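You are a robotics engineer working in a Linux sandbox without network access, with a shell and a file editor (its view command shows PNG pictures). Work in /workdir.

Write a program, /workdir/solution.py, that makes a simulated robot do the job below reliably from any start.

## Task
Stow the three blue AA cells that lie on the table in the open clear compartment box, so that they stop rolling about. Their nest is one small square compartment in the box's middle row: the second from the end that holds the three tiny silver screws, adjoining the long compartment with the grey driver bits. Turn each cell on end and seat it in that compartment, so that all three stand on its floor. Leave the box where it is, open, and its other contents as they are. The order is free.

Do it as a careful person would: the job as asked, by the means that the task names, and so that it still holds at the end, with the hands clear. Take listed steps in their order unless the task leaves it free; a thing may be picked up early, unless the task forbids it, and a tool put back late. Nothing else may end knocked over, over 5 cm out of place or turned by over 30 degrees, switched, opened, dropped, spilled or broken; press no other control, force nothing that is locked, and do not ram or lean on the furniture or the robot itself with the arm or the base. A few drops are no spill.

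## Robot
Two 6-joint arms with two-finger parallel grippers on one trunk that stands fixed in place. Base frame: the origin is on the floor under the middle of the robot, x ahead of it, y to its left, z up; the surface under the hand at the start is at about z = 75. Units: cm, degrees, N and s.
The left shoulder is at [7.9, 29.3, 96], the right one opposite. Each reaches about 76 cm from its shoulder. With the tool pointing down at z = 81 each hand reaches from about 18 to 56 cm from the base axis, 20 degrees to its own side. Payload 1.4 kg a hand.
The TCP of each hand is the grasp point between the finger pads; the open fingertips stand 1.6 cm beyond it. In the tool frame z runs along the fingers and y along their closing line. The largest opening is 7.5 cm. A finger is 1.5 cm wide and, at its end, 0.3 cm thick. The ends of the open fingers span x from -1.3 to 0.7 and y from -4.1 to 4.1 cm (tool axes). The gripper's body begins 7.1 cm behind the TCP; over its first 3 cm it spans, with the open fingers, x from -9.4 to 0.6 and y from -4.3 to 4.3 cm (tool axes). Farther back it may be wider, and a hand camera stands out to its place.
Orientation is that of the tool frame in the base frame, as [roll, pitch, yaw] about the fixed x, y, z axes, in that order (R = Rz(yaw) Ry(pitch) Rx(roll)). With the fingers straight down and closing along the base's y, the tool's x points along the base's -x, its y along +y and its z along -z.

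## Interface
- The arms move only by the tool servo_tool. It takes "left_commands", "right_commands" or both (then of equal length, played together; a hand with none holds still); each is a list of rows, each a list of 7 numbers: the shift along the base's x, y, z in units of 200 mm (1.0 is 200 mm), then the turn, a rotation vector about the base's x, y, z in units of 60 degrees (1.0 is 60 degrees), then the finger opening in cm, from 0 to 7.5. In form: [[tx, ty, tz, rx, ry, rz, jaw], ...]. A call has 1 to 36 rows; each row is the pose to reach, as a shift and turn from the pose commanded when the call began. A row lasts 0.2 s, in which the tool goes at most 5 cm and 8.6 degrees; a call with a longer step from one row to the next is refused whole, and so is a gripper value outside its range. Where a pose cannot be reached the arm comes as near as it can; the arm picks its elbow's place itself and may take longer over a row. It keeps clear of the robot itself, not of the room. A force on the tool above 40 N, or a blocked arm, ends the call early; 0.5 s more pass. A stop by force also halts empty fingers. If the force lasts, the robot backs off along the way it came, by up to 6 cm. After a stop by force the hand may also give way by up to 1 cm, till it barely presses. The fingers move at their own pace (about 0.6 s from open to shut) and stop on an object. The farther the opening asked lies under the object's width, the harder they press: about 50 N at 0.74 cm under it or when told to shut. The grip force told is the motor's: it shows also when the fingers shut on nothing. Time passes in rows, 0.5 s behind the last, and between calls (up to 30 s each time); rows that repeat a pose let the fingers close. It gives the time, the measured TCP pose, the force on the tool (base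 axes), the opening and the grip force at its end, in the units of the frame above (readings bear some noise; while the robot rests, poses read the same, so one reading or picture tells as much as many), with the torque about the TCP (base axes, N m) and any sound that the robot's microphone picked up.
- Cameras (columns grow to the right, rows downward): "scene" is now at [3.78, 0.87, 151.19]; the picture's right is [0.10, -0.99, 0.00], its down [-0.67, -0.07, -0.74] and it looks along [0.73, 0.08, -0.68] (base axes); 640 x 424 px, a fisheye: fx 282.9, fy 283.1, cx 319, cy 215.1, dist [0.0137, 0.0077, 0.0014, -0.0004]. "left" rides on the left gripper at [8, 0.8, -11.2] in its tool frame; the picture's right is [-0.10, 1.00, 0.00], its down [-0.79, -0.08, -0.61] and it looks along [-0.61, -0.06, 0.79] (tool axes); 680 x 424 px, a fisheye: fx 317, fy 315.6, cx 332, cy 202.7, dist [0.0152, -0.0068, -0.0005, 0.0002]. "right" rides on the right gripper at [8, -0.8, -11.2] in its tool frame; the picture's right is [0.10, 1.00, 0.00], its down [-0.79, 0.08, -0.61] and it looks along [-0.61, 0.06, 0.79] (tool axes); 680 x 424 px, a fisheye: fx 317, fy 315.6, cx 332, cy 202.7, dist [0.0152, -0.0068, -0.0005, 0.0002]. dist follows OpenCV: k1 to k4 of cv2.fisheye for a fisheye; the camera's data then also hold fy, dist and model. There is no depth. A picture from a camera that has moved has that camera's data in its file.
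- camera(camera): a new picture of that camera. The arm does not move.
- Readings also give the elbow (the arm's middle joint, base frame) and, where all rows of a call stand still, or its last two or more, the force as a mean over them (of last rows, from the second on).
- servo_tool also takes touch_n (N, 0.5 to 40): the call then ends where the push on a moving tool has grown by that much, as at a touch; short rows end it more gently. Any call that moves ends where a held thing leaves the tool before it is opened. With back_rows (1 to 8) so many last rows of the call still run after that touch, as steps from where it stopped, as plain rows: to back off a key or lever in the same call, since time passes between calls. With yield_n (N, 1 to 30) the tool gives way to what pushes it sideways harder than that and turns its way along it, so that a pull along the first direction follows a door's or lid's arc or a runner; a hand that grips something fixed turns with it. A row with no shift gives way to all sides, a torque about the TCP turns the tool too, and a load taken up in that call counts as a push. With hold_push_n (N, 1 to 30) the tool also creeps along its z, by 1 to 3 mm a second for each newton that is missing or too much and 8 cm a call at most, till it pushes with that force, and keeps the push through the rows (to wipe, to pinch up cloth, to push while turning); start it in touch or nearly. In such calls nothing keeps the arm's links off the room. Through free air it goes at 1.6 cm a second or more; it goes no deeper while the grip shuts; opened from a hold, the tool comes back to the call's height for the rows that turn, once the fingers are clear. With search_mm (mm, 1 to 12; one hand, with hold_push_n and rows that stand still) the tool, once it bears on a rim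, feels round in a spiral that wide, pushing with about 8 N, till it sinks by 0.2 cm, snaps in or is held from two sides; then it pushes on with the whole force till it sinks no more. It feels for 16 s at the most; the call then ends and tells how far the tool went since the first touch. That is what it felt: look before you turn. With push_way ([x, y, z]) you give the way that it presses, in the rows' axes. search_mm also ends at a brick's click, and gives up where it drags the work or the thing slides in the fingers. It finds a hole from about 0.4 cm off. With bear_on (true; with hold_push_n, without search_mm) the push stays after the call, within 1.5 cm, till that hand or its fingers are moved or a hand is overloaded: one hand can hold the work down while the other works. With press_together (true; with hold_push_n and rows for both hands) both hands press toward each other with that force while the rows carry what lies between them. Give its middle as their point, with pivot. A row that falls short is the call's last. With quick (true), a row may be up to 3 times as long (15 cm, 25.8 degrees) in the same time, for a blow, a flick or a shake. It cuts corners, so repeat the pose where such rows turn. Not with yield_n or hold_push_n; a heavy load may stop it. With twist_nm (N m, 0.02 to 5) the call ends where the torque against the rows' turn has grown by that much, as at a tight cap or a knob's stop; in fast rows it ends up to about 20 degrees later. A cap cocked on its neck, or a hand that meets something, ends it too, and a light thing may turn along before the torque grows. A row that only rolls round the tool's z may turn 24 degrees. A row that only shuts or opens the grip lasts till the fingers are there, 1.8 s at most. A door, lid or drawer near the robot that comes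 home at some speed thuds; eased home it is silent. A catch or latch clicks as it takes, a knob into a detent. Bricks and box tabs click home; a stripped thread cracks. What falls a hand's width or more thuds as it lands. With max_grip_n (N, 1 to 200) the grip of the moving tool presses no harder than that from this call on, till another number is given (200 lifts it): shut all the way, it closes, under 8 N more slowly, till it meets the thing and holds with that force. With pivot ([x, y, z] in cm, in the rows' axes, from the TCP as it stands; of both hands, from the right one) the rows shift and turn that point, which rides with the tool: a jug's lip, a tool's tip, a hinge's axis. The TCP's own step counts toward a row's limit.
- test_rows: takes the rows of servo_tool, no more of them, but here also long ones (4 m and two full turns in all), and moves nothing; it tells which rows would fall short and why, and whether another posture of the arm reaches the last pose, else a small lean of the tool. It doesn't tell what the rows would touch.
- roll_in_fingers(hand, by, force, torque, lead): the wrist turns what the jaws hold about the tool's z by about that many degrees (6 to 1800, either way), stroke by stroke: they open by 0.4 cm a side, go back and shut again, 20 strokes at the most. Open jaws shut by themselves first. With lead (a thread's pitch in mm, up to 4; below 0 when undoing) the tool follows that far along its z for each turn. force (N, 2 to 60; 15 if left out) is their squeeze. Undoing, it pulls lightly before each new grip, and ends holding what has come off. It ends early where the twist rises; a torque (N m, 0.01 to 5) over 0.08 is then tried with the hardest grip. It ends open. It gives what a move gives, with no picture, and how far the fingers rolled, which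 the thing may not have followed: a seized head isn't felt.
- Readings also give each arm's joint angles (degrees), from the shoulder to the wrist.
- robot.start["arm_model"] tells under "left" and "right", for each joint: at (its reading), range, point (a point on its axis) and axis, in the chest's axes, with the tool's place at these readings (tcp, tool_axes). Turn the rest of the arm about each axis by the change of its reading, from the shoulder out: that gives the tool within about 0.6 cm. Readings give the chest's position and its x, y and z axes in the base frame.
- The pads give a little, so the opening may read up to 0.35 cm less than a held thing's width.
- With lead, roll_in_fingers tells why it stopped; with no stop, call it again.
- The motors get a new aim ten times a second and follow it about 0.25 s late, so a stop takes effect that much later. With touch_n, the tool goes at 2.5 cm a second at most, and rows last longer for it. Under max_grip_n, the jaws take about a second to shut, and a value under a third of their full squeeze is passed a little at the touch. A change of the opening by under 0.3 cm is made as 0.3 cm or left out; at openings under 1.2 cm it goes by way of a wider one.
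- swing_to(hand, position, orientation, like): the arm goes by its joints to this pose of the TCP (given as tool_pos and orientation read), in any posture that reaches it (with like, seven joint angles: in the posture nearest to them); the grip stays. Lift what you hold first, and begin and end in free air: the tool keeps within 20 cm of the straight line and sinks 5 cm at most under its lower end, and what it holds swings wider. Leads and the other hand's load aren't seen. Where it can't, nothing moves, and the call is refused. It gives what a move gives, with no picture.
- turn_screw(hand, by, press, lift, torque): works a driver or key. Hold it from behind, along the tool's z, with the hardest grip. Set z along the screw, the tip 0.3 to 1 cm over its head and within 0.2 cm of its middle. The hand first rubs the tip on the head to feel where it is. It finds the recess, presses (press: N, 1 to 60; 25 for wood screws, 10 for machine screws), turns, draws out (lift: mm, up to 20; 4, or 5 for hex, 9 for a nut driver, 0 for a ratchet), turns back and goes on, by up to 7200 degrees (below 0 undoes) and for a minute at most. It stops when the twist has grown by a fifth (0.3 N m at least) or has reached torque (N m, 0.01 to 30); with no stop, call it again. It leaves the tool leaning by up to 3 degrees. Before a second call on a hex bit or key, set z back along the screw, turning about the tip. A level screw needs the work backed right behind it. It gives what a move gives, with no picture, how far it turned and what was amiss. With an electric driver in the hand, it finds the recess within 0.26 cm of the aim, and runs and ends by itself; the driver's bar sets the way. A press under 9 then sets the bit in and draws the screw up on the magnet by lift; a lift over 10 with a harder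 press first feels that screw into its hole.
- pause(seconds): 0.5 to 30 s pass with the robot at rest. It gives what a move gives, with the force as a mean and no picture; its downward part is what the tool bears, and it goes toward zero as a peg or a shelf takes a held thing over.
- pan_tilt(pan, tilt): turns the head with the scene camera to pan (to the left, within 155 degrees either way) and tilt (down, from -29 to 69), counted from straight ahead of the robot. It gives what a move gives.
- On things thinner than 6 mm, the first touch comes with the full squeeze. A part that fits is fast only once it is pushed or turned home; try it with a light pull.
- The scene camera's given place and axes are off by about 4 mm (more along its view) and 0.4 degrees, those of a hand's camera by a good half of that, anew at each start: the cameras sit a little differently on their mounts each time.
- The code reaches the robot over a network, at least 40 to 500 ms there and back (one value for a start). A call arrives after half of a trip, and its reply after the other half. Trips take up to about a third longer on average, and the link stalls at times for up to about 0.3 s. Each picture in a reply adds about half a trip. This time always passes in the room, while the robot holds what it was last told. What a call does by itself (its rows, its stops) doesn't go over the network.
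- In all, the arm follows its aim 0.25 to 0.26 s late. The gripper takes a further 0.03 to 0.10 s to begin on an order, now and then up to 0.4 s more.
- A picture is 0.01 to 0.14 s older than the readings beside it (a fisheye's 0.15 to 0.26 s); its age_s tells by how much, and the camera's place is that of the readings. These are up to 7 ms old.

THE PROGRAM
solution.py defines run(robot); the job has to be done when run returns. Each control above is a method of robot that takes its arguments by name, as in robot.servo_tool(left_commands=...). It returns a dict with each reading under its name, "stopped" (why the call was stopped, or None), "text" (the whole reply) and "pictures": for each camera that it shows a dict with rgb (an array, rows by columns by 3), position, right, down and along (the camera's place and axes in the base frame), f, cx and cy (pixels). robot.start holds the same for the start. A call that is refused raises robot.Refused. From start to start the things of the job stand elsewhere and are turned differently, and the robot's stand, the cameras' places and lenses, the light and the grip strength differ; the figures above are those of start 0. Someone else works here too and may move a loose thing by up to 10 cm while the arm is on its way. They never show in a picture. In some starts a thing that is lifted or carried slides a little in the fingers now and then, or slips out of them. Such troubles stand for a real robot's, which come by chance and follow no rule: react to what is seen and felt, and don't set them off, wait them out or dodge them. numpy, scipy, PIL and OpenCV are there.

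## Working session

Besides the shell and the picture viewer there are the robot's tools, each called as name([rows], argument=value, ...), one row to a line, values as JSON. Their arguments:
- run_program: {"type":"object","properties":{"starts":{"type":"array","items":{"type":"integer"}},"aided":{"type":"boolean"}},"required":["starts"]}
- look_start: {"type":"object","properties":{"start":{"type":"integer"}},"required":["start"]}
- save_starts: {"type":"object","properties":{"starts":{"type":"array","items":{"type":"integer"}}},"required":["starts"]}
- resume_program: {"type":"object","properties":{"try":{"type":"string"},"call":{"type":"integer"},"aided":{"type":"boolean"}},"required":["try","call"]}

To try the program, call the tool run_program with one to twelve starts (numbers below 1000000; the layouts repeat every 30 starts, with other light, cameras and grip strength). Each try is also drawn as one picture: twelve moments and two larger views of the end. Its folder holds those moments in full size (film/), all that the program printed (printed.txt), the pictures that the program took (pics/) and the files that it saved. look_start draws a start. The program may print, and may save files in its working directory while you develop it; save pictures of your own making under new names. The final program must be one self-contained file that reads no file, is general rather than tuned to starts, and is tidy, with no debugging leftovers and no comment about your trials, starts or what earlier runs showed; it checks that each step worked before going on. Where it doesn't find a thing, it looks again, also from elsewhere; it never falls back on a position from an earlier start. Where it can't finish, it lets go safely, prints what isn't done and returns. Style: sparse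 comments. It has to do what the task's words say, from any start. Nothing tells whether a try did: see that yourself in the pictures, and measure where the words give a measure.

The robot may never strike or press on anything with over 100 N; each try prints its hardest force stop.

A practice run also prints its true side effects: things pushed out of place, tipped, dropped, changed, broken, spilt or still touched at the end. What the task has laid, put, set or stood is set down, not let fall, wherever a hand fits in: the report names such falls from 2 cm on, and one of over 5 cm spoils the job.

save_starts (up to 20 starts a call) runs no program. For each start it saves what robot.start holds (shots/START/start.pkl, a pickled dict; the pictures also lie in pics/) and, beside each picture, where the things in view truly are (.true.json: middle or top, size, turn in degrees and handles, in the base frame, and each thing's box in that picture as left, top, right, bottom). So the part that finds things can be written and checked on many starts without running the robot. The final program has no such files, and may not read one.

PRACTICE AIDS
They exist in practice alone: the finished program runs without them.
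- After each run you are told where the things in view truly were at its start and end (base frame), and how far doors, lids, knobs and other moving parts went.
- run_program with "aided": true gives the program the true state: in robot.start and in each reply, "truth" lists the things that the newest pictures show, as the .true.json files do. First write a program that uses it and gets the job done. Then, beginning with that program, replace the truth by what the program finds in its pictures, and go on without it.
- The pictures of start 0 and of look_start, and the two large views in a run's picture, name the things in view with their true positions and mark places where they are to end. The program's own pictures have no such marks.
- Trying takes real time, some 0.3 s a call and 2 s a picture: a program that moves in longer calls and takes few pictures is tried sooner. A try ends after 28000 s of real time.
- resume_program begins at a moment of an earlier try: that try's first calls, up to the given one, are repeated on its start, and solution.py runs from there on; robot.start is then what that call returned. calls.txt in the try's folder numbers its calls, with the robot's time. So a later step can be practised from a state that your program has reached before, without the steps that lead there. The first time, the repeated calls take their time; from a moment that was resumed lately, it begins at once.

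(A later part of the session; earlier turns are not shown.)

```bash
cd /workdir && cat src/c_task.py
```

```text
SLANT = 43
# Where the cells are to stand in the nest, and the hand's yaw for each.
SLOTS = (((-1.05, -1.0), 0), ((1.0, -1.0), 0), ((0.0, 0.9), 90))
# Free places on the table, in the box's frame.
LAY_SITES = [(-4, -23), (-4, -30), (3, -26)] + [(-12.9, y) for y in (4, 8, 0, 12, -4, 16, -8)]
STAND_SITES = [(0, -19.5), (-6, -20), (-6, -27), (-11, -23), (1, -28), (-8, -34)]
# Ways to pinch a lying cell, the plainest first: opening, twist, skew, tilt, station.
GRASPS = sorted([*product((3.6, 2.8), (0, 180), (0, 14, -14), (0, 10, 20, 30, 42), (0, 1.2, -1.2)),
                 *product([6.8], (90, -90), [0], (0, 15, 30, 42), [0])],
                key=lambda g: 2 * abs(g[0] - 3.6) + abs(g[2]) / 4 + g[3] / 10 + 2 * abs(g[4]))
SEARCH_SITES = [(-3, -22), (-14, -8), (-14, 8), (-3, 22), (-8, -36), (9, -28), (-8, 36), (9, 28)]
CALIBRATION_VIEWS = ((0, 10), (50, 0), (-50, 0), (-30, 40), (80, -25), (35, 40), (-80, -30), (0, -15))


def hand_spheres(opening, side):
    """Centres and radii that cover the hand; the first ten are the fingers' ends."""
    w = opening / 2
    fingers = [(0.2, 0.15, 1.2, 0.4), (0.3, 0.25, 0, 0.4), (-1.2, 0.25, 0, 0.4), (0.4, 0.4, -1.2, 0.4),
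               (-2.6, 0.4, -1.2, 0.4), (0.2, 0.7, -2.6, 0.5), (-3.8, 0.7, -2.6, 0.5),
               (0, 1, -4, 0.6), (-2.5, 1, -4, 0.6), (-5, 1, -4, 0.6)]
    pairs = [(x, w + y, z, r) for x, y, z, r in fingers]
    pairs += [(0, max(w + 2.3, 3.8), -7, 0.8), (-4.5, max(w + 2.3, 3.8), -7.5, 0.8), (-9, 3.9, -7.4, 0.5)]
    return np.array([(x, s * y, z, r) for x, y, z, r in pairs for s in (1, -1)] +
                    [(8.5, 0.8 * side, -11.9, 2.5), (4, 0, -12, 2), (-4.4, 0, -14, 4), (-4.4, 0, -19, 4.5)])


def finger_points(opening):
    """Points on both faces of the fingers' last 3 cm."""
    outline = ((1.6, 0.5), (1.3, -0.4), (1, -1.3), (0.5, -1.7), (0, -2.1), (-0.6, -2.5), (-1.2, -3))
    return np.array([(x, side * (opening / 2 + face * (0.6 - 0.18 * z)), z) for z, back in outline
                     for x in np.arange(0.6, back - 0.01, -0.31) for face in (0, 1) for side in (1, -1)])


def attitude(R):
    """Yaw and tilt of hand axes."""
    yaw = bearing(R[:, 1]) - 90
    return yaw, np.degrees(np.arctan2(R[:, 2] @ heading(yaw), -R[2, 2]))


def lying_grasp(cell, twist, tilt, station=0.0):
    """Hand pose that pinches a lying cell this far from its middle, the fingertips almost on the table."""
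    yaw = bearing(-cell.a) + twist
    R, back = tool(yaw, tilt), 0.35 + tilt / 80 if abs(twist) == 90 else 0.8 * (1 - tilt / 45)
    return level(cell.p + station * cell.a - back * heading(yaw), TABLE + 0.2) - R @ TIP, R


def slant_grasp(cell):
    return lying_grasp(cell, 0, SLANT, 0.8)


def top_grasp(cell, yaw, tilt):
    R = tool(yaw, tilt)
    return cell.p + (HALF - 1.05) * UP - 0.35 * heading(yaw) - R @ TIP, R


def stray_grasps(cell):
    """Hand poses that pinch a cell in any attitude near its upper end, with the length that the fingers cover."""
    up, stations = cell.a * np.sign(cell.a[2]), np.arange(-2.45, 2.5, 0.1)
    yaws = range(0, 360, 15) if cell.lean < 8 else (bearing(up), bearing(-up))
    for yaw, tilt, station, x in product(yaws, (0, 10, 20, 30, 40), np.arange(-0.4, 1.9, 0.2), (0.4, -0.2, -0.8)):
        R = tool(yaw, tilt)
        p = cell.p + station * up - R @ [x, 0, 1.35 + 0.32 * x]
        xs, _, zs = ((cell.p + np.outer(stations, up) - p) @ R).T
        overlap = 0.1 * np.count_nonzero((xs < 0.6) & (zs < 1.41 + 0.32 * xs) & (xs > 0.77 * zs - 2.07))
        if 0.55 < overlap < 2.5:
            yield p, R, overlap


def hand_over(held, spot, bottom, yaw, tilt):
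    """Hand pose that holds the cell over a spot with its lowest point at the given height."""
    R = tool(yaw, tilt)
    return level(spot, bottom + reach_down(R @ held.a)) - R @ held.p, R


def upright_tilt(held):
    return np.degrees(np.arctan(held.a[0] / held.a[2]))


def refit_held(view, p, R, gripped):
    """The cell in the hand at p, R; since it was gripped it may have slid, or swung about the pads."""
    station = -1.4 * np.sign(gripped.a[2])

    def build(x):
        a = rot([0, x[3], 0]) @ gripped.a
        return Cell(p + R @ (gripped.p + station * gripped.a + (x[2] - station) * a + [x[0], x[1], 0]), R @ a)

    cell = fit_cell(view, build, [0.02, 0.08, 0.3, 3])
    return Cell((cell.p - p) @ R * [1, 0.5, 1], cell.a @ R, cell.misfit)


class Job:
    def __init__(self, robot):
        self.robot, self.left, self.right = robot, Arm(robot, 'left'), Arm(robot, 'right')
        self.arms = self.right, self.left
        self.box, self.box_sure, self.parked, self.surveys = None, False, set(), 0
        self.loose, self.seated, self.strays = [], [], []
        # How many cells may be in the box and have yet to be seen standing in the nest.
        self.to_find = 0
        # Where the cell in work lay, and where those lay that gave trouble.
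        self.target, self.setbacks = np.zeros(3), []

    # Keeping clear

    def clear(self, arm, p, R, opening, skip=None, margin=0.0):
        spheres = hand_spheres(opening, arm.side)
        at, r = spheres[:, :3] @ R.T + p, spheres[:, 3] + margin
        x, y, _ = self.box.local(at).T
        floor = np.where(x > 12, TABLE + 3, TABLE + 0.8)
        floor[:10] = TABLE - 1
        floor[self.box.gap(at) < r + 0.35] = RIM + 0.5
        # Stay high by the robot's chest and beyond the working area.
        floor[(at[:, 0] - r < 17) | ((x > 5) & (y + r > 39))] = 91
        others = [cell for cell in self.loose + self.seated + self.strays if cell is not skip]
        return (at[:, 2] - r > floor).all() and all((cell.distance(at) > r + RADIUS + 0.3).all() for cell in others)

    def feasible(self, arm, p, R, opening, skip=None):
        """Joint angles for a pose that is free and can be reached from above, or None."""
        if self.clear(arm, p, R, opening, skip) and self.clear(arm, p + 4 * UP, R, opening, skip):
            q = arm.solve(p, R, margin=6)
            if q is not None and arm.solve(p + 4 * UP, R, q, margin=5) is not None:
                return q
        return None

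    def travel(self, arm, p, R, opening):
        """Bring an empty hand to a pose by way of free air."""
        self.park(self.left if arm is self.right else self.right)
        goal, (p0, R0) = arm.solve(p, R, margin=0), arm.pose()
        if goal is None:
            raise Trouble(f'the {arm.name} arm cannot reach {np.round(p, 1)}')
        for height in (0, 82, 86, 90, 95):
            ends = []
            for q, at, axes in ((arm.q, p0, R0), (goal, p, R)):
                lift, inwards = max(0, height - at[2]), unit(level(arm.shoulder - at, 0))
                lines = (arm.line(at + lift * (UP + k * inwards), axes, start=q) for k in (0, 0.4, 1))
                ends.append([q] + (next(filter(None, lines), []) if lift else []))
            middle = arm.sweep(ends[0][-1], ends[1][-1])
            if all(self.clear(arm, *arm.pose(q), WIDE, margin=1.0) and arm.pose(q)[0][2] > TABLE + 4 for q in middle):
                break
        self.parked.discard(arm)
        arm.jaw = opening
        path = [arm.q] + ends[0][1:] + middle + ends[1][::-1][1:]
        arm.follow(path[1:-1] + [0.4 * path[-2] + 0.6 * goal, 0.1 * path[-2] + 0.9 * goal, goal], rest=1)

    def park(self, arm):
        if arm not in self.parked:
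            p = arm.pose()[0]
            if p[2] < 88:
                arm.rise(89 - p[2], 2.5)
            q = arm.solve(np.array([27, 42 * arm.side, 97.0]), tool(0, 0))
            arm.jaw = WIDE
            arm.follow(arm.sweep(arm.q, q))
            arm.swing(q)
            self.parked.add(arm)

    def carry_path(self, arm, held, start, spot, yaw, tilt, skip):
        """Joint poses that take a held cell low round the box to a spot, or None."""
        p0, R0 = arm.pose(start)
        source, (yaw0, tilt0) = p0 + R0 @ held.p, attitude(R0)
        twists = [wrap(y - bearing(at - arm.shoulder)) for y, at in ((yaw0, source), (yaw, spot))]
        corners = self.box.world([(-12.9, 17, 0), (-12.9, -17, 0)])
        room = min(3.3, self.box.gap(source), self.box.gap(spot)) - 0.2
        for via in ([], [0], [1], [0, 1], [1, 0]):
            route = np.array([source, *corners[via], spot])[:, :2]
            marks = np.r_[0, np.cumsum(np.linalg.norm(np.diff(route, axis=0), axis=1) + 1e-3)]

            def along(t):
                return np.array([np.interp(t * marks[-1], marks, c) for c in route.T] + [0])

            if all(self.box.gap(along(t)) > room for t in np.linspace(0, 1, 40)):
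                break
        count = int(marks[-1] / 2 + (abs(twists[1] - twists[0]) + abs(tilt - tilt0)) / 6) + 2
        # The wrist can only lean back once it has arrived and turned sideways.
        arrival, tilts = (0.7, (tilt0, 20, 20, tilt)) if tilt < 0 else (1, [tilt] * 4)
        for bottom in (TABLE + (2.5 if tilt < 0 else 2.0), TABLE + 4.6):
            for going, turning in (((0, 1), (0, 1)), ((0, 0.6), (0.5, 1)), ((0.5, 1), (0, 0.6))):
                q, path = start, []
                for t in np.linspace(0, 1, count):
                    at = along(np.interp(t / arrival, going, (0, 1)))
                    facing = bearing(at - arm.shoulder) + np.interp(t / arrival, turning, twists)
                    p, R = hand_over(held, at, bottom, facing, np.interp(t, (0, 0.25, 0.65, 1), tilts))
                    new = arm.solve(p, R, q, margin=1) if self.clear(arm, p, R, 1.5, skip) else None
                    if new is None:
                        break
                    q, path = new, path + (arm.sweep(q, new) if path else arm.line(p, R, 0.6, q) or [new])
                else:
                    return path
        return None

    # Looking

    def survey(self):
        """Find the box and the loose cells with the head camera, turning it differently each time."""
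        self.park(self.left)
        self.park(self.right)
        pan, tilt = ((0, 60), (0, 52), (15, 56), (-15, 56))[self.surveys % 4]
        self.surveys += 1
        self.robot.pan_tilt(pan=pan, tilt=tilt)
        self.robot.pause(seconds=0.5)
        view = View(self.robot.camera(camera='scene')['pictures']['scene'])
        box, score = find_box(view)
        if score < 0.45:
            raise Trouble('the box was not found')
        if not self.box_sure or apart(box.p, self.box.p) > 2 or abs(box.yaw - self.box.yaw) > 6:
            self.seated = [Cell(box.world(self.box.local(cell.p))) for cell in self.seated]
            self.box, self.box_sure, self.left.fixes, self.right.fixes = box, True, [], []
        standing, self.loose = [cell for cell in self.loose if cell.lean < 45], []
        for speck in blue_specks(view):
            patch = view.ground(speck, TABLE + RADIUS) + self.box.p - box.p
            spot = patch.mean(0)
            lying = Cell(spot, heading(bearing(np.linalg.svd(patch - spot)[2][0])))
            cell = next((cell for cell in standing if apart(cell.p, spot) < 3), lying)
            if self.on_table(cell.p):
                self.loose.append(Cell(cell.p, cell.a, misfit=None))
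        self.loose.sort(key=lambda cell: (sum(apart(cell.p, spot) < 4 for spot in self.setbacks), cell.lean > 45,
                                          apart(cell.p, self.box.world([-12, -20, 0]))))

    def on_table(self, spot):
        x, y, _ = self.box.local(spot)
        return self.box.gap(spot) > 0 and abs(y) < 50 and -20 < x < (9 if abs(y) < 13.5 else 24)

    def search(self):
        """Go round the box with the hand cameras until a cell shows."""
        for x, y in SEARCH_SITES:
            self.loose = [Cell(self.box.world([x, y, TABLE + RADIUS]), heading(0), misfit=None)]
            with suppress(Trouble):
                return self.inspect(self.loose[0])
        self.loose, self.to_find = [], 3
        raise Trouble('no further cell was found on the table')

    def ready(self, arm):
        """Unless it is done, look at the box from several postures and fit the arm's errors."""
        if arm.fixes:
            return
        views = []
        for twist, tilt in CALIBRATION_VIEWS[:8 if arm is self.right else 5]:
            target = self.box.world([-2, 4 * arm.side, RIM])
            outwards = unit(level(target - arm.shoulder, 0))
            R = tool(bearing(outwards) + twist * arm.side, tilt)
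            for back in range(0, 22, 3):
                p = target - back * outwards - R @ (arm.mount + 24 * np.array([-0.36, 0, 0.93]))
                if arm.solve(p, R, margin=6) is not None and self.clear(arm, p, R, WIDE, margin=2.5):
                    self.travel(arm, p, R, WIDE)
                    views.append(arm.look())
                    arm.note_fingertips(views[-1])
                    break
        for cm, degrees in ((1.0, 3), (0.3, 0.6)):
            arm.fixes = [fix for fix in (arm.sight(view, self.box, cm, degrees) for view in views) if fix.score > 0.5]
            arm.calibrate()
        arm.fixes = [fix for fix in arm.fixes if np.linalg.norm(fix.p - arm.camera_pose(fix.q)[0]) < 0.6]
        if len(arm.fixes) < max(3, 0.6 * len(views)):
            arm.fixes, arm.error, self.box_sure = [], ERROR_MEAN.copy(), False
            raise Trouble(f'the {arm.name} camera does not make out the box')

    def look(self, arm, on_box=False):
        """A hand picture whose pose is set right against the box wherever that shows well."""
        view = arm.look()
        fix = arm.sight(view, self.box, 0.3, 0.5)
        plausible = np.linalg.norm(fix.p - view.p) < 1.2 and np.linalg.norm(turn(fix.R @ view.R.T)) < 2
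        if plausible and fix.score > (0.6 if on_box else 0.68):
            arm.fixes.append(fix)
            arm.calibrate(trust_last=True)
            view.p, view.R = arm.camera_pose(view.q)
        elif on_box:
            self.box_sure = False
            raise Trouble('the box is not where it was')
        return view

    def observe(self, arm, cell):
        """Update a loose cell from a hand picture. Returns how far off it was."""
        view = self.look(arm)
        others = [other for other in self.loose + self.seated if other is not cell]
        blobs = blue_blobs(view, np.linalg.norm(view.p - cell.p))
        spots = [(view.ground(blob, TABLE + 1).mean(0), blob) for blob in blobs]
        for spot, blob in sorted(spots, key=lambda s: apart(s[0], cell.p)):
            if apart(spot, cell.p) > 14 or any(apart(spot, other.p) < min(3, apart(spot, cell.p)) for other in others):
                continue
            fits = read_cell(view, blob)
            agree = [(fit.lean < 45) == (cell.lean < 45) and apart(fit.p, cell.p) < 1.4 for fit in fits]
            costs = [fit.misfit - 0.1 * same for fit, same in zip(fits, agree)]
            found = fits[np.argmin(costs)]
            if found.misfit < 0.4 and self.on_table(found.p):
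                break
        else:
            self.loose.remove(cell)
            raise Trouble('the cell is not where it was')
        off = apart(found.p, cell.p) + 6 * np.linalg.norm(np.cross(found.a, cell.a))
< truncated lines 289-311 >
...  return None

    def inspect(self, cell, arm=None):
        """Look at a cell, if need be from several sides, until it is clear how it lies or stands."""
        if arm is None:
            arm = self.right if apart(cell.p, self.right.shoulder) < 52 or self.box.local(cell.p)[1] < 0 else self.left
        self.ready(arm)
        for twist in (0, 45, -45):
            pose, expected = self.viewpoint(arm, cell, twist), cell.p
            if pose:
                self.travel(arm, *pose, WIDE)
                self.observe(arm, cell)
                if apart(expected, cell.p) < 4 and cell.evidence > 0.9:
                    return
        if cell.seen_by is not arm:
            raise Trouble('a cell is out of reach')

    # Handling

    def take(self, arm, cell, grasp, opening=3.6):
        """Grip a cell in the pose that grasp gives. Returns it in the hand's axes, or None if it has moved."""
        hover = (2.8 if cell.lean < 45 else 3.5) * UP
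        for _ in range(3):
            p, R = grasp(cell)
            if np.linalg.norm(arm.pose()[0] - p - hover) > 4 or np.linalg.norm(turn(arm.pose()[1] @ R.T)) > 30:
                self.travel(arm, p + hover, R, opening)
            else:
                arm.jaw = opening
                arm.move(p + hover, R, step=1.0)
            if attitude(R)[1] > 35:
                # So low a view can only confirm; a doubt is settled by a look from above.
                cell.doubted = not (shows(self.look(arm), cell) or cell.doubted)
                off = 10 * cell.doubted
            else:
                off = self.observe(arm, cell)
            if off > 3.5:
                return None
            if off < 1.0:
                break
        p, R = grasp(cell)
        arm.move(p + 0.6 * hover, R, step=0.6, within=0.25, at_most=0.9)
        arm.move(p, R, step=0.25, within=0.15, at_most=0.65)
        return arm.pinch(cell)

    def set_down(self, arm, cell, held, goals):
        """Carry the held cell to one of the goals on the table and let go of it there."""
        plan = self.plan_carry(arm, cell, held, arm.q, goals)
        if plan is None:
            raise Trouble('there is no way to carry the cell')
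        path, (spot, yaw, tilt) = plan
        arm.follow(path)
        if not arm.holding():
            raise Trouble('the cell slipped out')
        arm.touch_down(*hand_over(held, spot, TABLE, yaw, tilt), start=1.7 if tilt < 0 else 0.9)
        p, R = arm.pose()
        arm.grip(max(4.5, arm.opening + 1.9))
        a = R @ held.a
        cell.a = np.sign(a[2]) * UP if abs(a[2]) > 0.7 else heading(bearing(a))
        cell.p, cell.seen_by = level(p + R @ held.p, TABLE + reach_down(cell.a)), None
        arm.rise(4.5)

    def free_spots(self, sites, cell):
        spots = [self.box.world([x, y, TABLE + RADIUS]) for x, y in sites]
        return [s for s in spots if all(other is cell or apart(other.p, s) > 7 for other in self.loose)]

    def plan_carry(self, arm, cell, held, q, goals):
        """The path from q to the first goal (spot, yaw, tilt) that will do, and that goal; or None."""
        opening = 7 if abs(held.a[1]) > 0.8 else 4.5
        for spot, yaw, tilt in goals if q is not None else []:
            if self.feasible(arm, *hand_over(held, spot, TABLE, yaw, tilt), opening, cell) is not None:
                path = self.carry_path(arm, held, q, spot, yaw, tilt, cell)
                if path:
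                    return path, (spot, yaw, tilt)
        return None

    def plan_move(self, arm, cell, grasp, opening, goals):
        q, held = self.feasible(arm, *grasp(cell), opening, cell), in_hand(cell, *grasp(cell))
        return self.plan_carry(arm, cell, held, q, goals) and (arm, grasp, opening, goals)

    def plan_stand(self, cell):
        """Arm, grasp, opening and goals for standing a lying cell on its flat end, or None."""
        goals = list(product(self.free_spots(STAND_SITES, cell), (-90, -105, -75, 90, 105), [SLANT - 90]))
        return self.plan_move(self.right, cell, slant_grasp, 3.6, goals)

    def plan_relay(self, cell):
        """The like for laying the cell where the right hand can stand it, or else nearer to that."""
        yaws = sorted(range(-135, 225, 15), key=lambda yaw: abs(yaw - 45))
        places = list(product(self.free_spots(LAY_SITES, cell), yaws))
        good = [(spot, yaw) for spot, yaw in places
                if self.feasible(self.right, *slant_grasp(Cell(spot, -heading(yaw))), 5.0, cell) is not None]
        nearer = [(spot, yaw) for spot, yaw in places if apart(spot, cell.p) > 3 and yaw % 45 == 0]
        for targets, (opening, twist, skew, tilt, station), arm in product((good, nearer), GRASPS, self.arms):
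            grasp = partial(lying_grasp, twist=twist + skew, tilt=tilt, station=station)
            plan = self.plan_move(arm, cell, grasp, opening, [(spot, yaw + twist, tilt) for spot, yaw in targets])
            if plan:
                return plan
        raise Trouble('no hand can take the cell')

    def plan_seat(self):
        """Entry point, final place, yaw and tilt that leave most room for the next cell and the fingers."""
        axis = np.arange(-1.1, 1.11, 0.05)
        grid = np.stack(np.meshgrid(axis, axis), -1).reshape(-1, 2)
        others = [self.box.local(cell.p)[:2] - NEST for cell in self.seated]
        room = np.min([(NEST_HALF - np.abs(grid)).min(1) - RADIUS] +
                      [np.linalg.norm(grid - other, axis=1) - 2 * RADIUS for other in others], axis=0)
        slot, wish = SLOTS[len(others)]
        options = []
        for yaw, tilt in product(range(-60, 111, 10), (20, 26, 32)):
            fingers, behind = np.full(len(grid), 9.0), 0.3 + np.tan(np.radians(tilt))
            for other in others:
                ahead, aside = (other - grid) @ heading(yaw)[:2], np.abs((other - grid) @ heading(yaw + 90)[:2])
                gap = np.hypot(ahead - np.clip(ahead, -behind, 1.65), aside - np.clip(aside, 0.65, 1.45)) - RADIUS
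                fingers = np.minimum(fingers, gap)
            value = 10 * np.minimum(np.minimum(room + 0.1, fingers), 0.36) - np.linalg.norm(grid - slot, axis=1)
            best = grid[value.argmax()]
            entry = grid[(np.minimum(room, 0.75) - 0.1 * np.linalg.norm(grid - best, axis=1)).argmax()]
            entry, place = (self.box.world([*(NEST + at), FLOOR + HALF]) for at in (entry, best))
            p, R = top_grasp(Cell(place), yaw + self.box.yaw, tilt)
            low, high = (self.right.solve(p + z * UP, R, margin=6) for z in (0, 6))
            if low is not None and high is not None:
                merit = value.max() - abs(yaw - wish) / 100 - tilt / 30 - max(0, 66 - high[2]) / 12
                options.append((merit, (entry, place, yaw + self.box.yaw, tilt)))
        if not options:
            raise Trouble('the compartment is out of reach')
        return max(options, key=lambda option: option[0])[1]

    def seat(self, cell):
        arm = self.right
        self.ready(arm)
        entry, place, yaw, tilt = self.plan_seat()
        for way in sorted(range(-120, 121, 10), key=abs):
            if self.feasible(arm, *top_grasp(cell, way, tilt), 3.6, cell) is not None:
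                break
        else:
            raise Trouble('the standing cell is out of reach')
        held = gripped = self.take(arm, cell, partial(top_grasp, yaw=way, tilt=tilt))
        if held is None:
            return
        over = FLOOR + 2 * HALF + 0.7 if self.seated else RIM + 0.8

        def pose(spot, bottom):
            return hand_over(held, spot, bottom, yaw, upright_tilt(held))

        def checked(on_box):
            found = refit_held(self.look(arm, on_box), *arm.pose(), gripped)
            if not arm.holding() or found.misfit > 0.6:
                raise Trouble('the cell has slipped')
            return found

        lift = 5.9 if any(other.lean < 45 for other in self.loose if other is not cell) else 2
        arm.rise(lift, 0.6)
        arm.move(*pose(self.box.world([NEST[0], -BOX_HALF[1] - 3, 0]), max(TABLE + lift, RIM + 0.8)), step=1.0)
        held = checked(False)
        self.to_find = len(self.seated) + 1
        arm.move(*pose(entry - 4 * self.box.R[:, 1], over), step=1.2)
        for _ in range(6):
            arm.move(*pose(entry, over), step=1.0, within=0.15)
            held = checked(True)
            if apart(arm.pose()[0], pose(entry, over)[0]) < 0.22 and arm.creep(*pose(entry, RIM - 1.5)):
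                break
        else:
            raise Trouble('the cell does not go into the compartment')
        self.look(arm, on_box=True)
        arm.move(*pose(place, FLOOR + 1.5), step=0.3, within=0.12)
        self.look(arm, on_box=True)
        if arm.touch_down(*pose(place, FLOOR)) > 0.8:
            raise Trouble('the cell does not reach the floor')
        p, R = arm.pose()
        arm.grip(1.9)
        self.loose.remove(cell)
        self.seated.append(Cell(level(p + R @ held.p, FLOOR + HALF), cell.a))
        arm.rise(2.2, 0.4)
        arm.jaw = WIDE
        arm.rise(3)

    def check_box(self):
        """Look into the box from three sides and sort the cells there into seated ones and strays."""
        arm, nest, views = self.right, self.box.world([*NEST, FLOOR + HALF]), []
        self.ready(arm)
        shift = 15 * (len(self.setbacks) % 3)
        for pose in filter(None, (self.viewpoint(arm, Cell(nest), twist + shift) for twist in (60, 0, -60))):
            self.travel(arm, *pose, WIDE)
            views.append(self.look(arm, on_box=True))
        if len(views) < 2:
            raise Trouble('the compartment is out of sight')
        found = []
        for _ in range(self.to_find):
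            cell, score = find_in_box(views, self.box, found, self.seated + self.strays)
            if score < 0.62:
                break
            found.append(cell)
        self.seated = [cell for cell in found if cell.lean < 11 and abs(cell.p[2] - nest[2]) < 0.5
                       and (np.abs(self.box.local(cell.p)[:2] - NEST) < NEST_HALF).all()]
        self.strays = [cell for cell in found if cell not in self.seated]
        self.to_find = len(found) if self.strays else 0

    def plan_retrieval(self):
        """Arm, cell, hand pose and opening for taking out a stray, or else a seated cell that is in its way."""
        options = []
        for cell, opening in product(self.strays + self.seated, (2.2, 2.8)):
            fingers = np.vstack([finger_points(opening), finger_points(2 * RADIUS)])
            others = [other for other in self.strays + self.seated if other is not cell]
            for p, R, overlap in stray_grasps(cell):
                at, tip = p + fingers @ R.T, p + R @ TIP
                room = min([self.box.room(at, tip).min(), opening / 2 - RADIUS] +
                           [other.distance(at + z * UP).min() - RADIUS for other in others for z in (0, 1.5)])
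                merit = min(room, 0.5) + 0.5 * min(overlap, 1.2) - 0.05 * abs(tip[2] - RIM)
                options += [(merit - 0.7 * (cell in self.seated) - 0.15 * (arm is self.left), arm, cell, p, R, opening)
                            for arm in self.arms if room > -0.4]
        for _, arm, cell, p, R, opening in sorted(options, key=lambda option: -option[0]):
            if all(arm.solve(p + z * UP, R, margin=5) is not None for z in (0, 6)):
                return arm, cell, p, R, opening
        raise Trouble('a cell that has fallen in the box cannot be gripped')

    def retrieve(self):
        """Take a cell out of the box and put it on the table."""
        arm, cell, p, R, opening = self.plan_retrieval()
        self.ready(arm)
        self.travel(arm, p + 4.5 * UP, R, opening)
        for height in (3.3, 2.3):
            self.look(arm)
            arm.move(p + height * UP, R, step=0.5, within=0.15, at_most=0.9)
        if not arm.creep(p, R):
            arm.relax()
        held = arm.pinch(cell)
        (self.seated if cell in self.seated else self.strays).remove(cell)
        arm.rise(5.8, 0.5)
        beside, (yaw, tilt) = self.box.world([NEST[0] - 3, -BOX_HALF[1] - 5, 0]), attitude(R)
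        arm.move(*hand_over(held, beside, FLOOR + 2 * HALF + 0.7, yaw, tilt), step=1.2)
        tilts = [tilt for tilt in upright_tilt(held) + np.array([90, -90, 0]) if -50 < tilt < 55]
        yaws = sorted(range(-135, 225, 15), key=lambda other: abs(wrap(other - yaw)))
        goals = [(spot, yaw, tilt) for tilt, spot, yaw in product(tilts, self.free_spots(STAND_SITES, cell), yaws)]
        self.set_down(arm, cell, held, goals)
        self.loose.append(cell)
        self.to_find -= 1

    # Order of work

    def advance(self, cell):
        """Bring a cell one step nearer to its nest."""
        if cell.lean < 45 and cell.misfit is not None:
            return self.seat(cell)
        self.inspect(cell)
        if cell.lean > 45 and cell.seen_by is not self.right and self.plan_stand(cell):
            self.inspect(cell, self.right)
        if cell.lean > 45:
            arm, grasp, opening, goals = self.plan_stand(cell) or self.plan_relay(cell)
            self.ready(arm)
            held = self.take(arm, cell, grasp, opening)
            if held:
                self.set_down(arm, cell, held, goals)

    def stow_next(self):
        self.survey()
        if not self.loose:
            self.search()
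        cell = self.loose[0]
        self.target = cell.p
        for _ in range(8):
            self.advance(cell)
            if cell not in self.loose:
                return
        raise Trouble('the cell does not get to its nest')

    def let_go(self):
        """Put down whatever is held and take both hands away."""
        for arm in (self.left, self.right):
            steps = [arm.put_back] if arm.holding() else []
            if arm.jaw == 0:
                steps += [arm.release, partial(arm.rise, 2.5, 0.5)]
            for step in steps + [partial(self.park, arm)]:
                with suppress(Trouble, self.robot.Refused):
                    step()

    def done(self):
        return len(self.seated) == 3 and not self.to_find

    def work(self):
        for _ in range(40):
            if self.done() or len(self.setbacks) == 12:
                break
            try:
                if self.to_find:
                    if not self.box_sure:
                        self.survey()
                    self.check_box()
                    if self.strays:
                        self.retrieve()
                else:
                    self.stow_next()
            except (Trouble, ValueError, self.robot.Refused) as trouble:
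                print('Setback:', trouble)
                self.setbacks.append(self.target)
                self.let_go()


def run(robot):
    job = Job(robot)
    try:
        job.work()
    finally:
        job.let_go()
        if not job.done():
            print(f'Not done: {len(job.seated)} of the three cells were set in the compartment'
                  + (', and the box could not be checked or cleared.' if job.to_find else '.'))
```

View /workdir/runs/035_start1034/film.png

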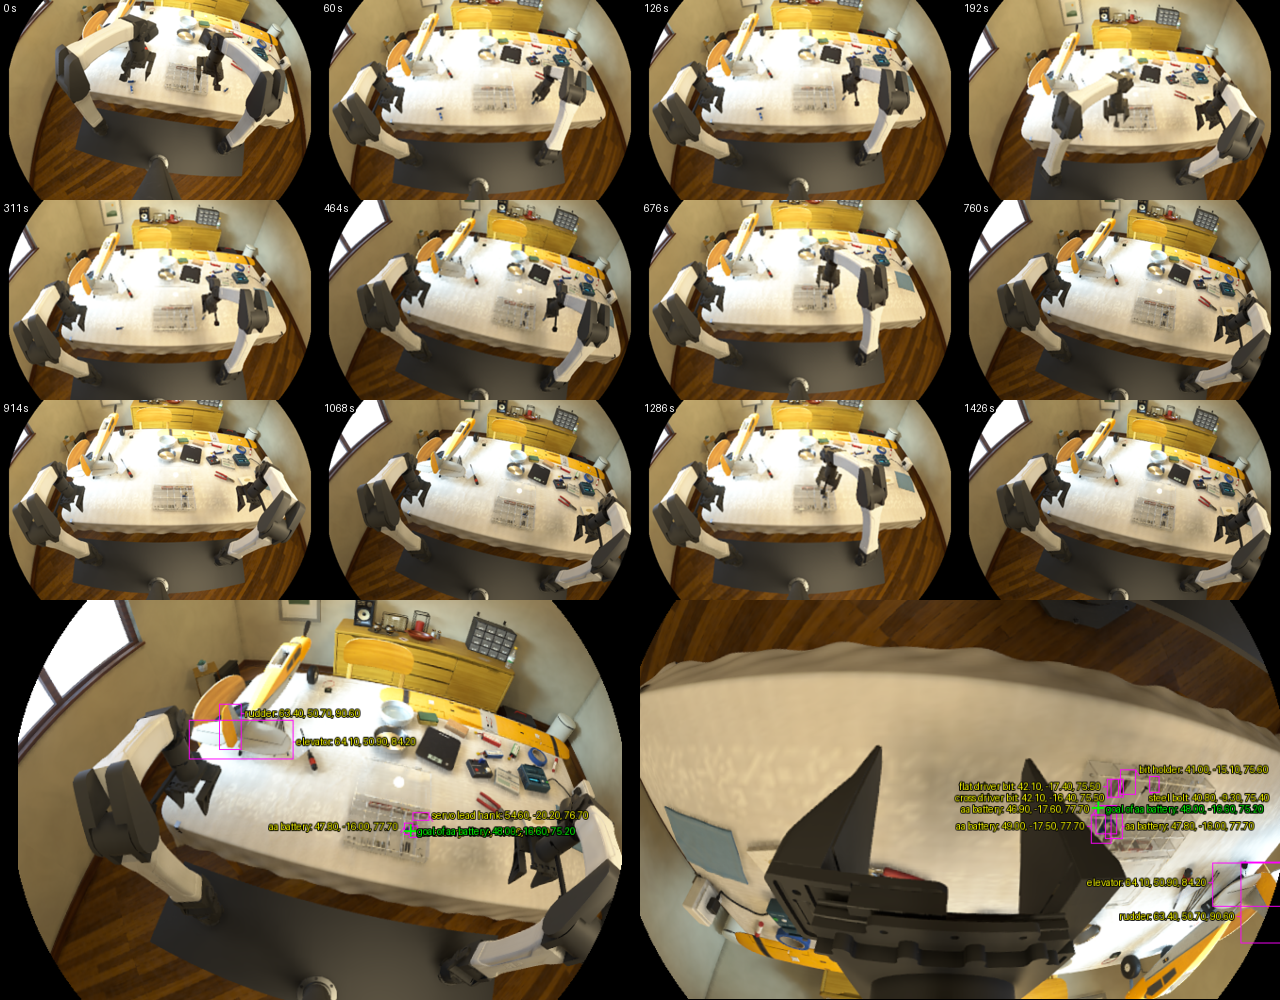

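```bash
cd /workdir && sed -n 275,335p runs/035_start1034/calls.txt | cut -c1-150; ls runs/035_start1034/pics | grep png | sed -n 60,100p | tr '\n' ' '
```

```text
275 497.6 s servo_tool
276 498.5 s servo_tool
277 499.6 s servo_tool
278 500.6 s servo_tool
279 501.9 s servo_tool
280 503.9 s servo_tool
281 505.2 s servo_tool
282 507.1 s servo_tool
283 507.4 s camera
284 511.2 s servo_tool
285 511.4 s camera
286 515.2 s servo_tool
287 515.4 s camera
288 520.9 s servo_tool
289 524.7 s servo_tool
290 525.7 s swing_to
291 527.3 s pan_tilt
292 528.5 s pause
293 528.7 s camera
294 532.5 s servo_tool
295 532.7 s camera
296 535.6 s servo_tool
297 535.8 s camera
298 538.6 s servo_tool
299 538.9 s camera
300 540.3 s servo_tool
301 544.2 s servo_tool
302 545.2 s swing_to
303 549.1 s servo_tool
304 549.4 s camera
305 550.8 s servo_tool
306 554.1 s servo_tool
307 555.1 s swing_to
308 557.6 s servo_tool
309 557.9 s camera
310 561.4 s servo_tool
311 561.7 s camera
312 563.0 s servo_tool
313 565.7 s servo_tool
314 566.7 s swing_to
315 569.6 s servo_tool
316 569.9 s camera
317 573.9 s servo_tool
318 574.1 s camera
319 575.5 s servo_tool
320 578.8 s servo_tool
321 579.8 s swing_to
322 584.5 s servo_tool
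323 584.8 s camera
324 588.6 s servo_tool
325 588.9 s camera
326 592.7 s servo_tool
327 592.9 s camera
328 598.3 s servo_tool
329 601.7 s servo_tool
330 602.6 s swing_to
331 604.0 s pan_tilt
332 605.3 s pause
333 605.5 s camera
334 609.3 s servo_tool
335 609.5 s camera
338_right.png 340_right.png 345_left.png 351_right.png 353_right.png 358_left.png 360_left.png 365_right.png 368_right.png 370_right.png 376_scene.png 378_right.png 380_right.png 382_right.png 387_left.png 392_right.png 395_right.png 400_left.png 402_left.png 407_right.png 409_right.png 411_right.png 418_scene.png 420_right.png 422_right.png 424_right.png 429_left.png 434_right.png 436_right.png 442_left.png 444_left.png 449_right.png 451_right.png 453_right.png 460_scene.png 462_right.png 464_right.png 466_right.png 471_left.png 476_right.png 478_right.png 
```

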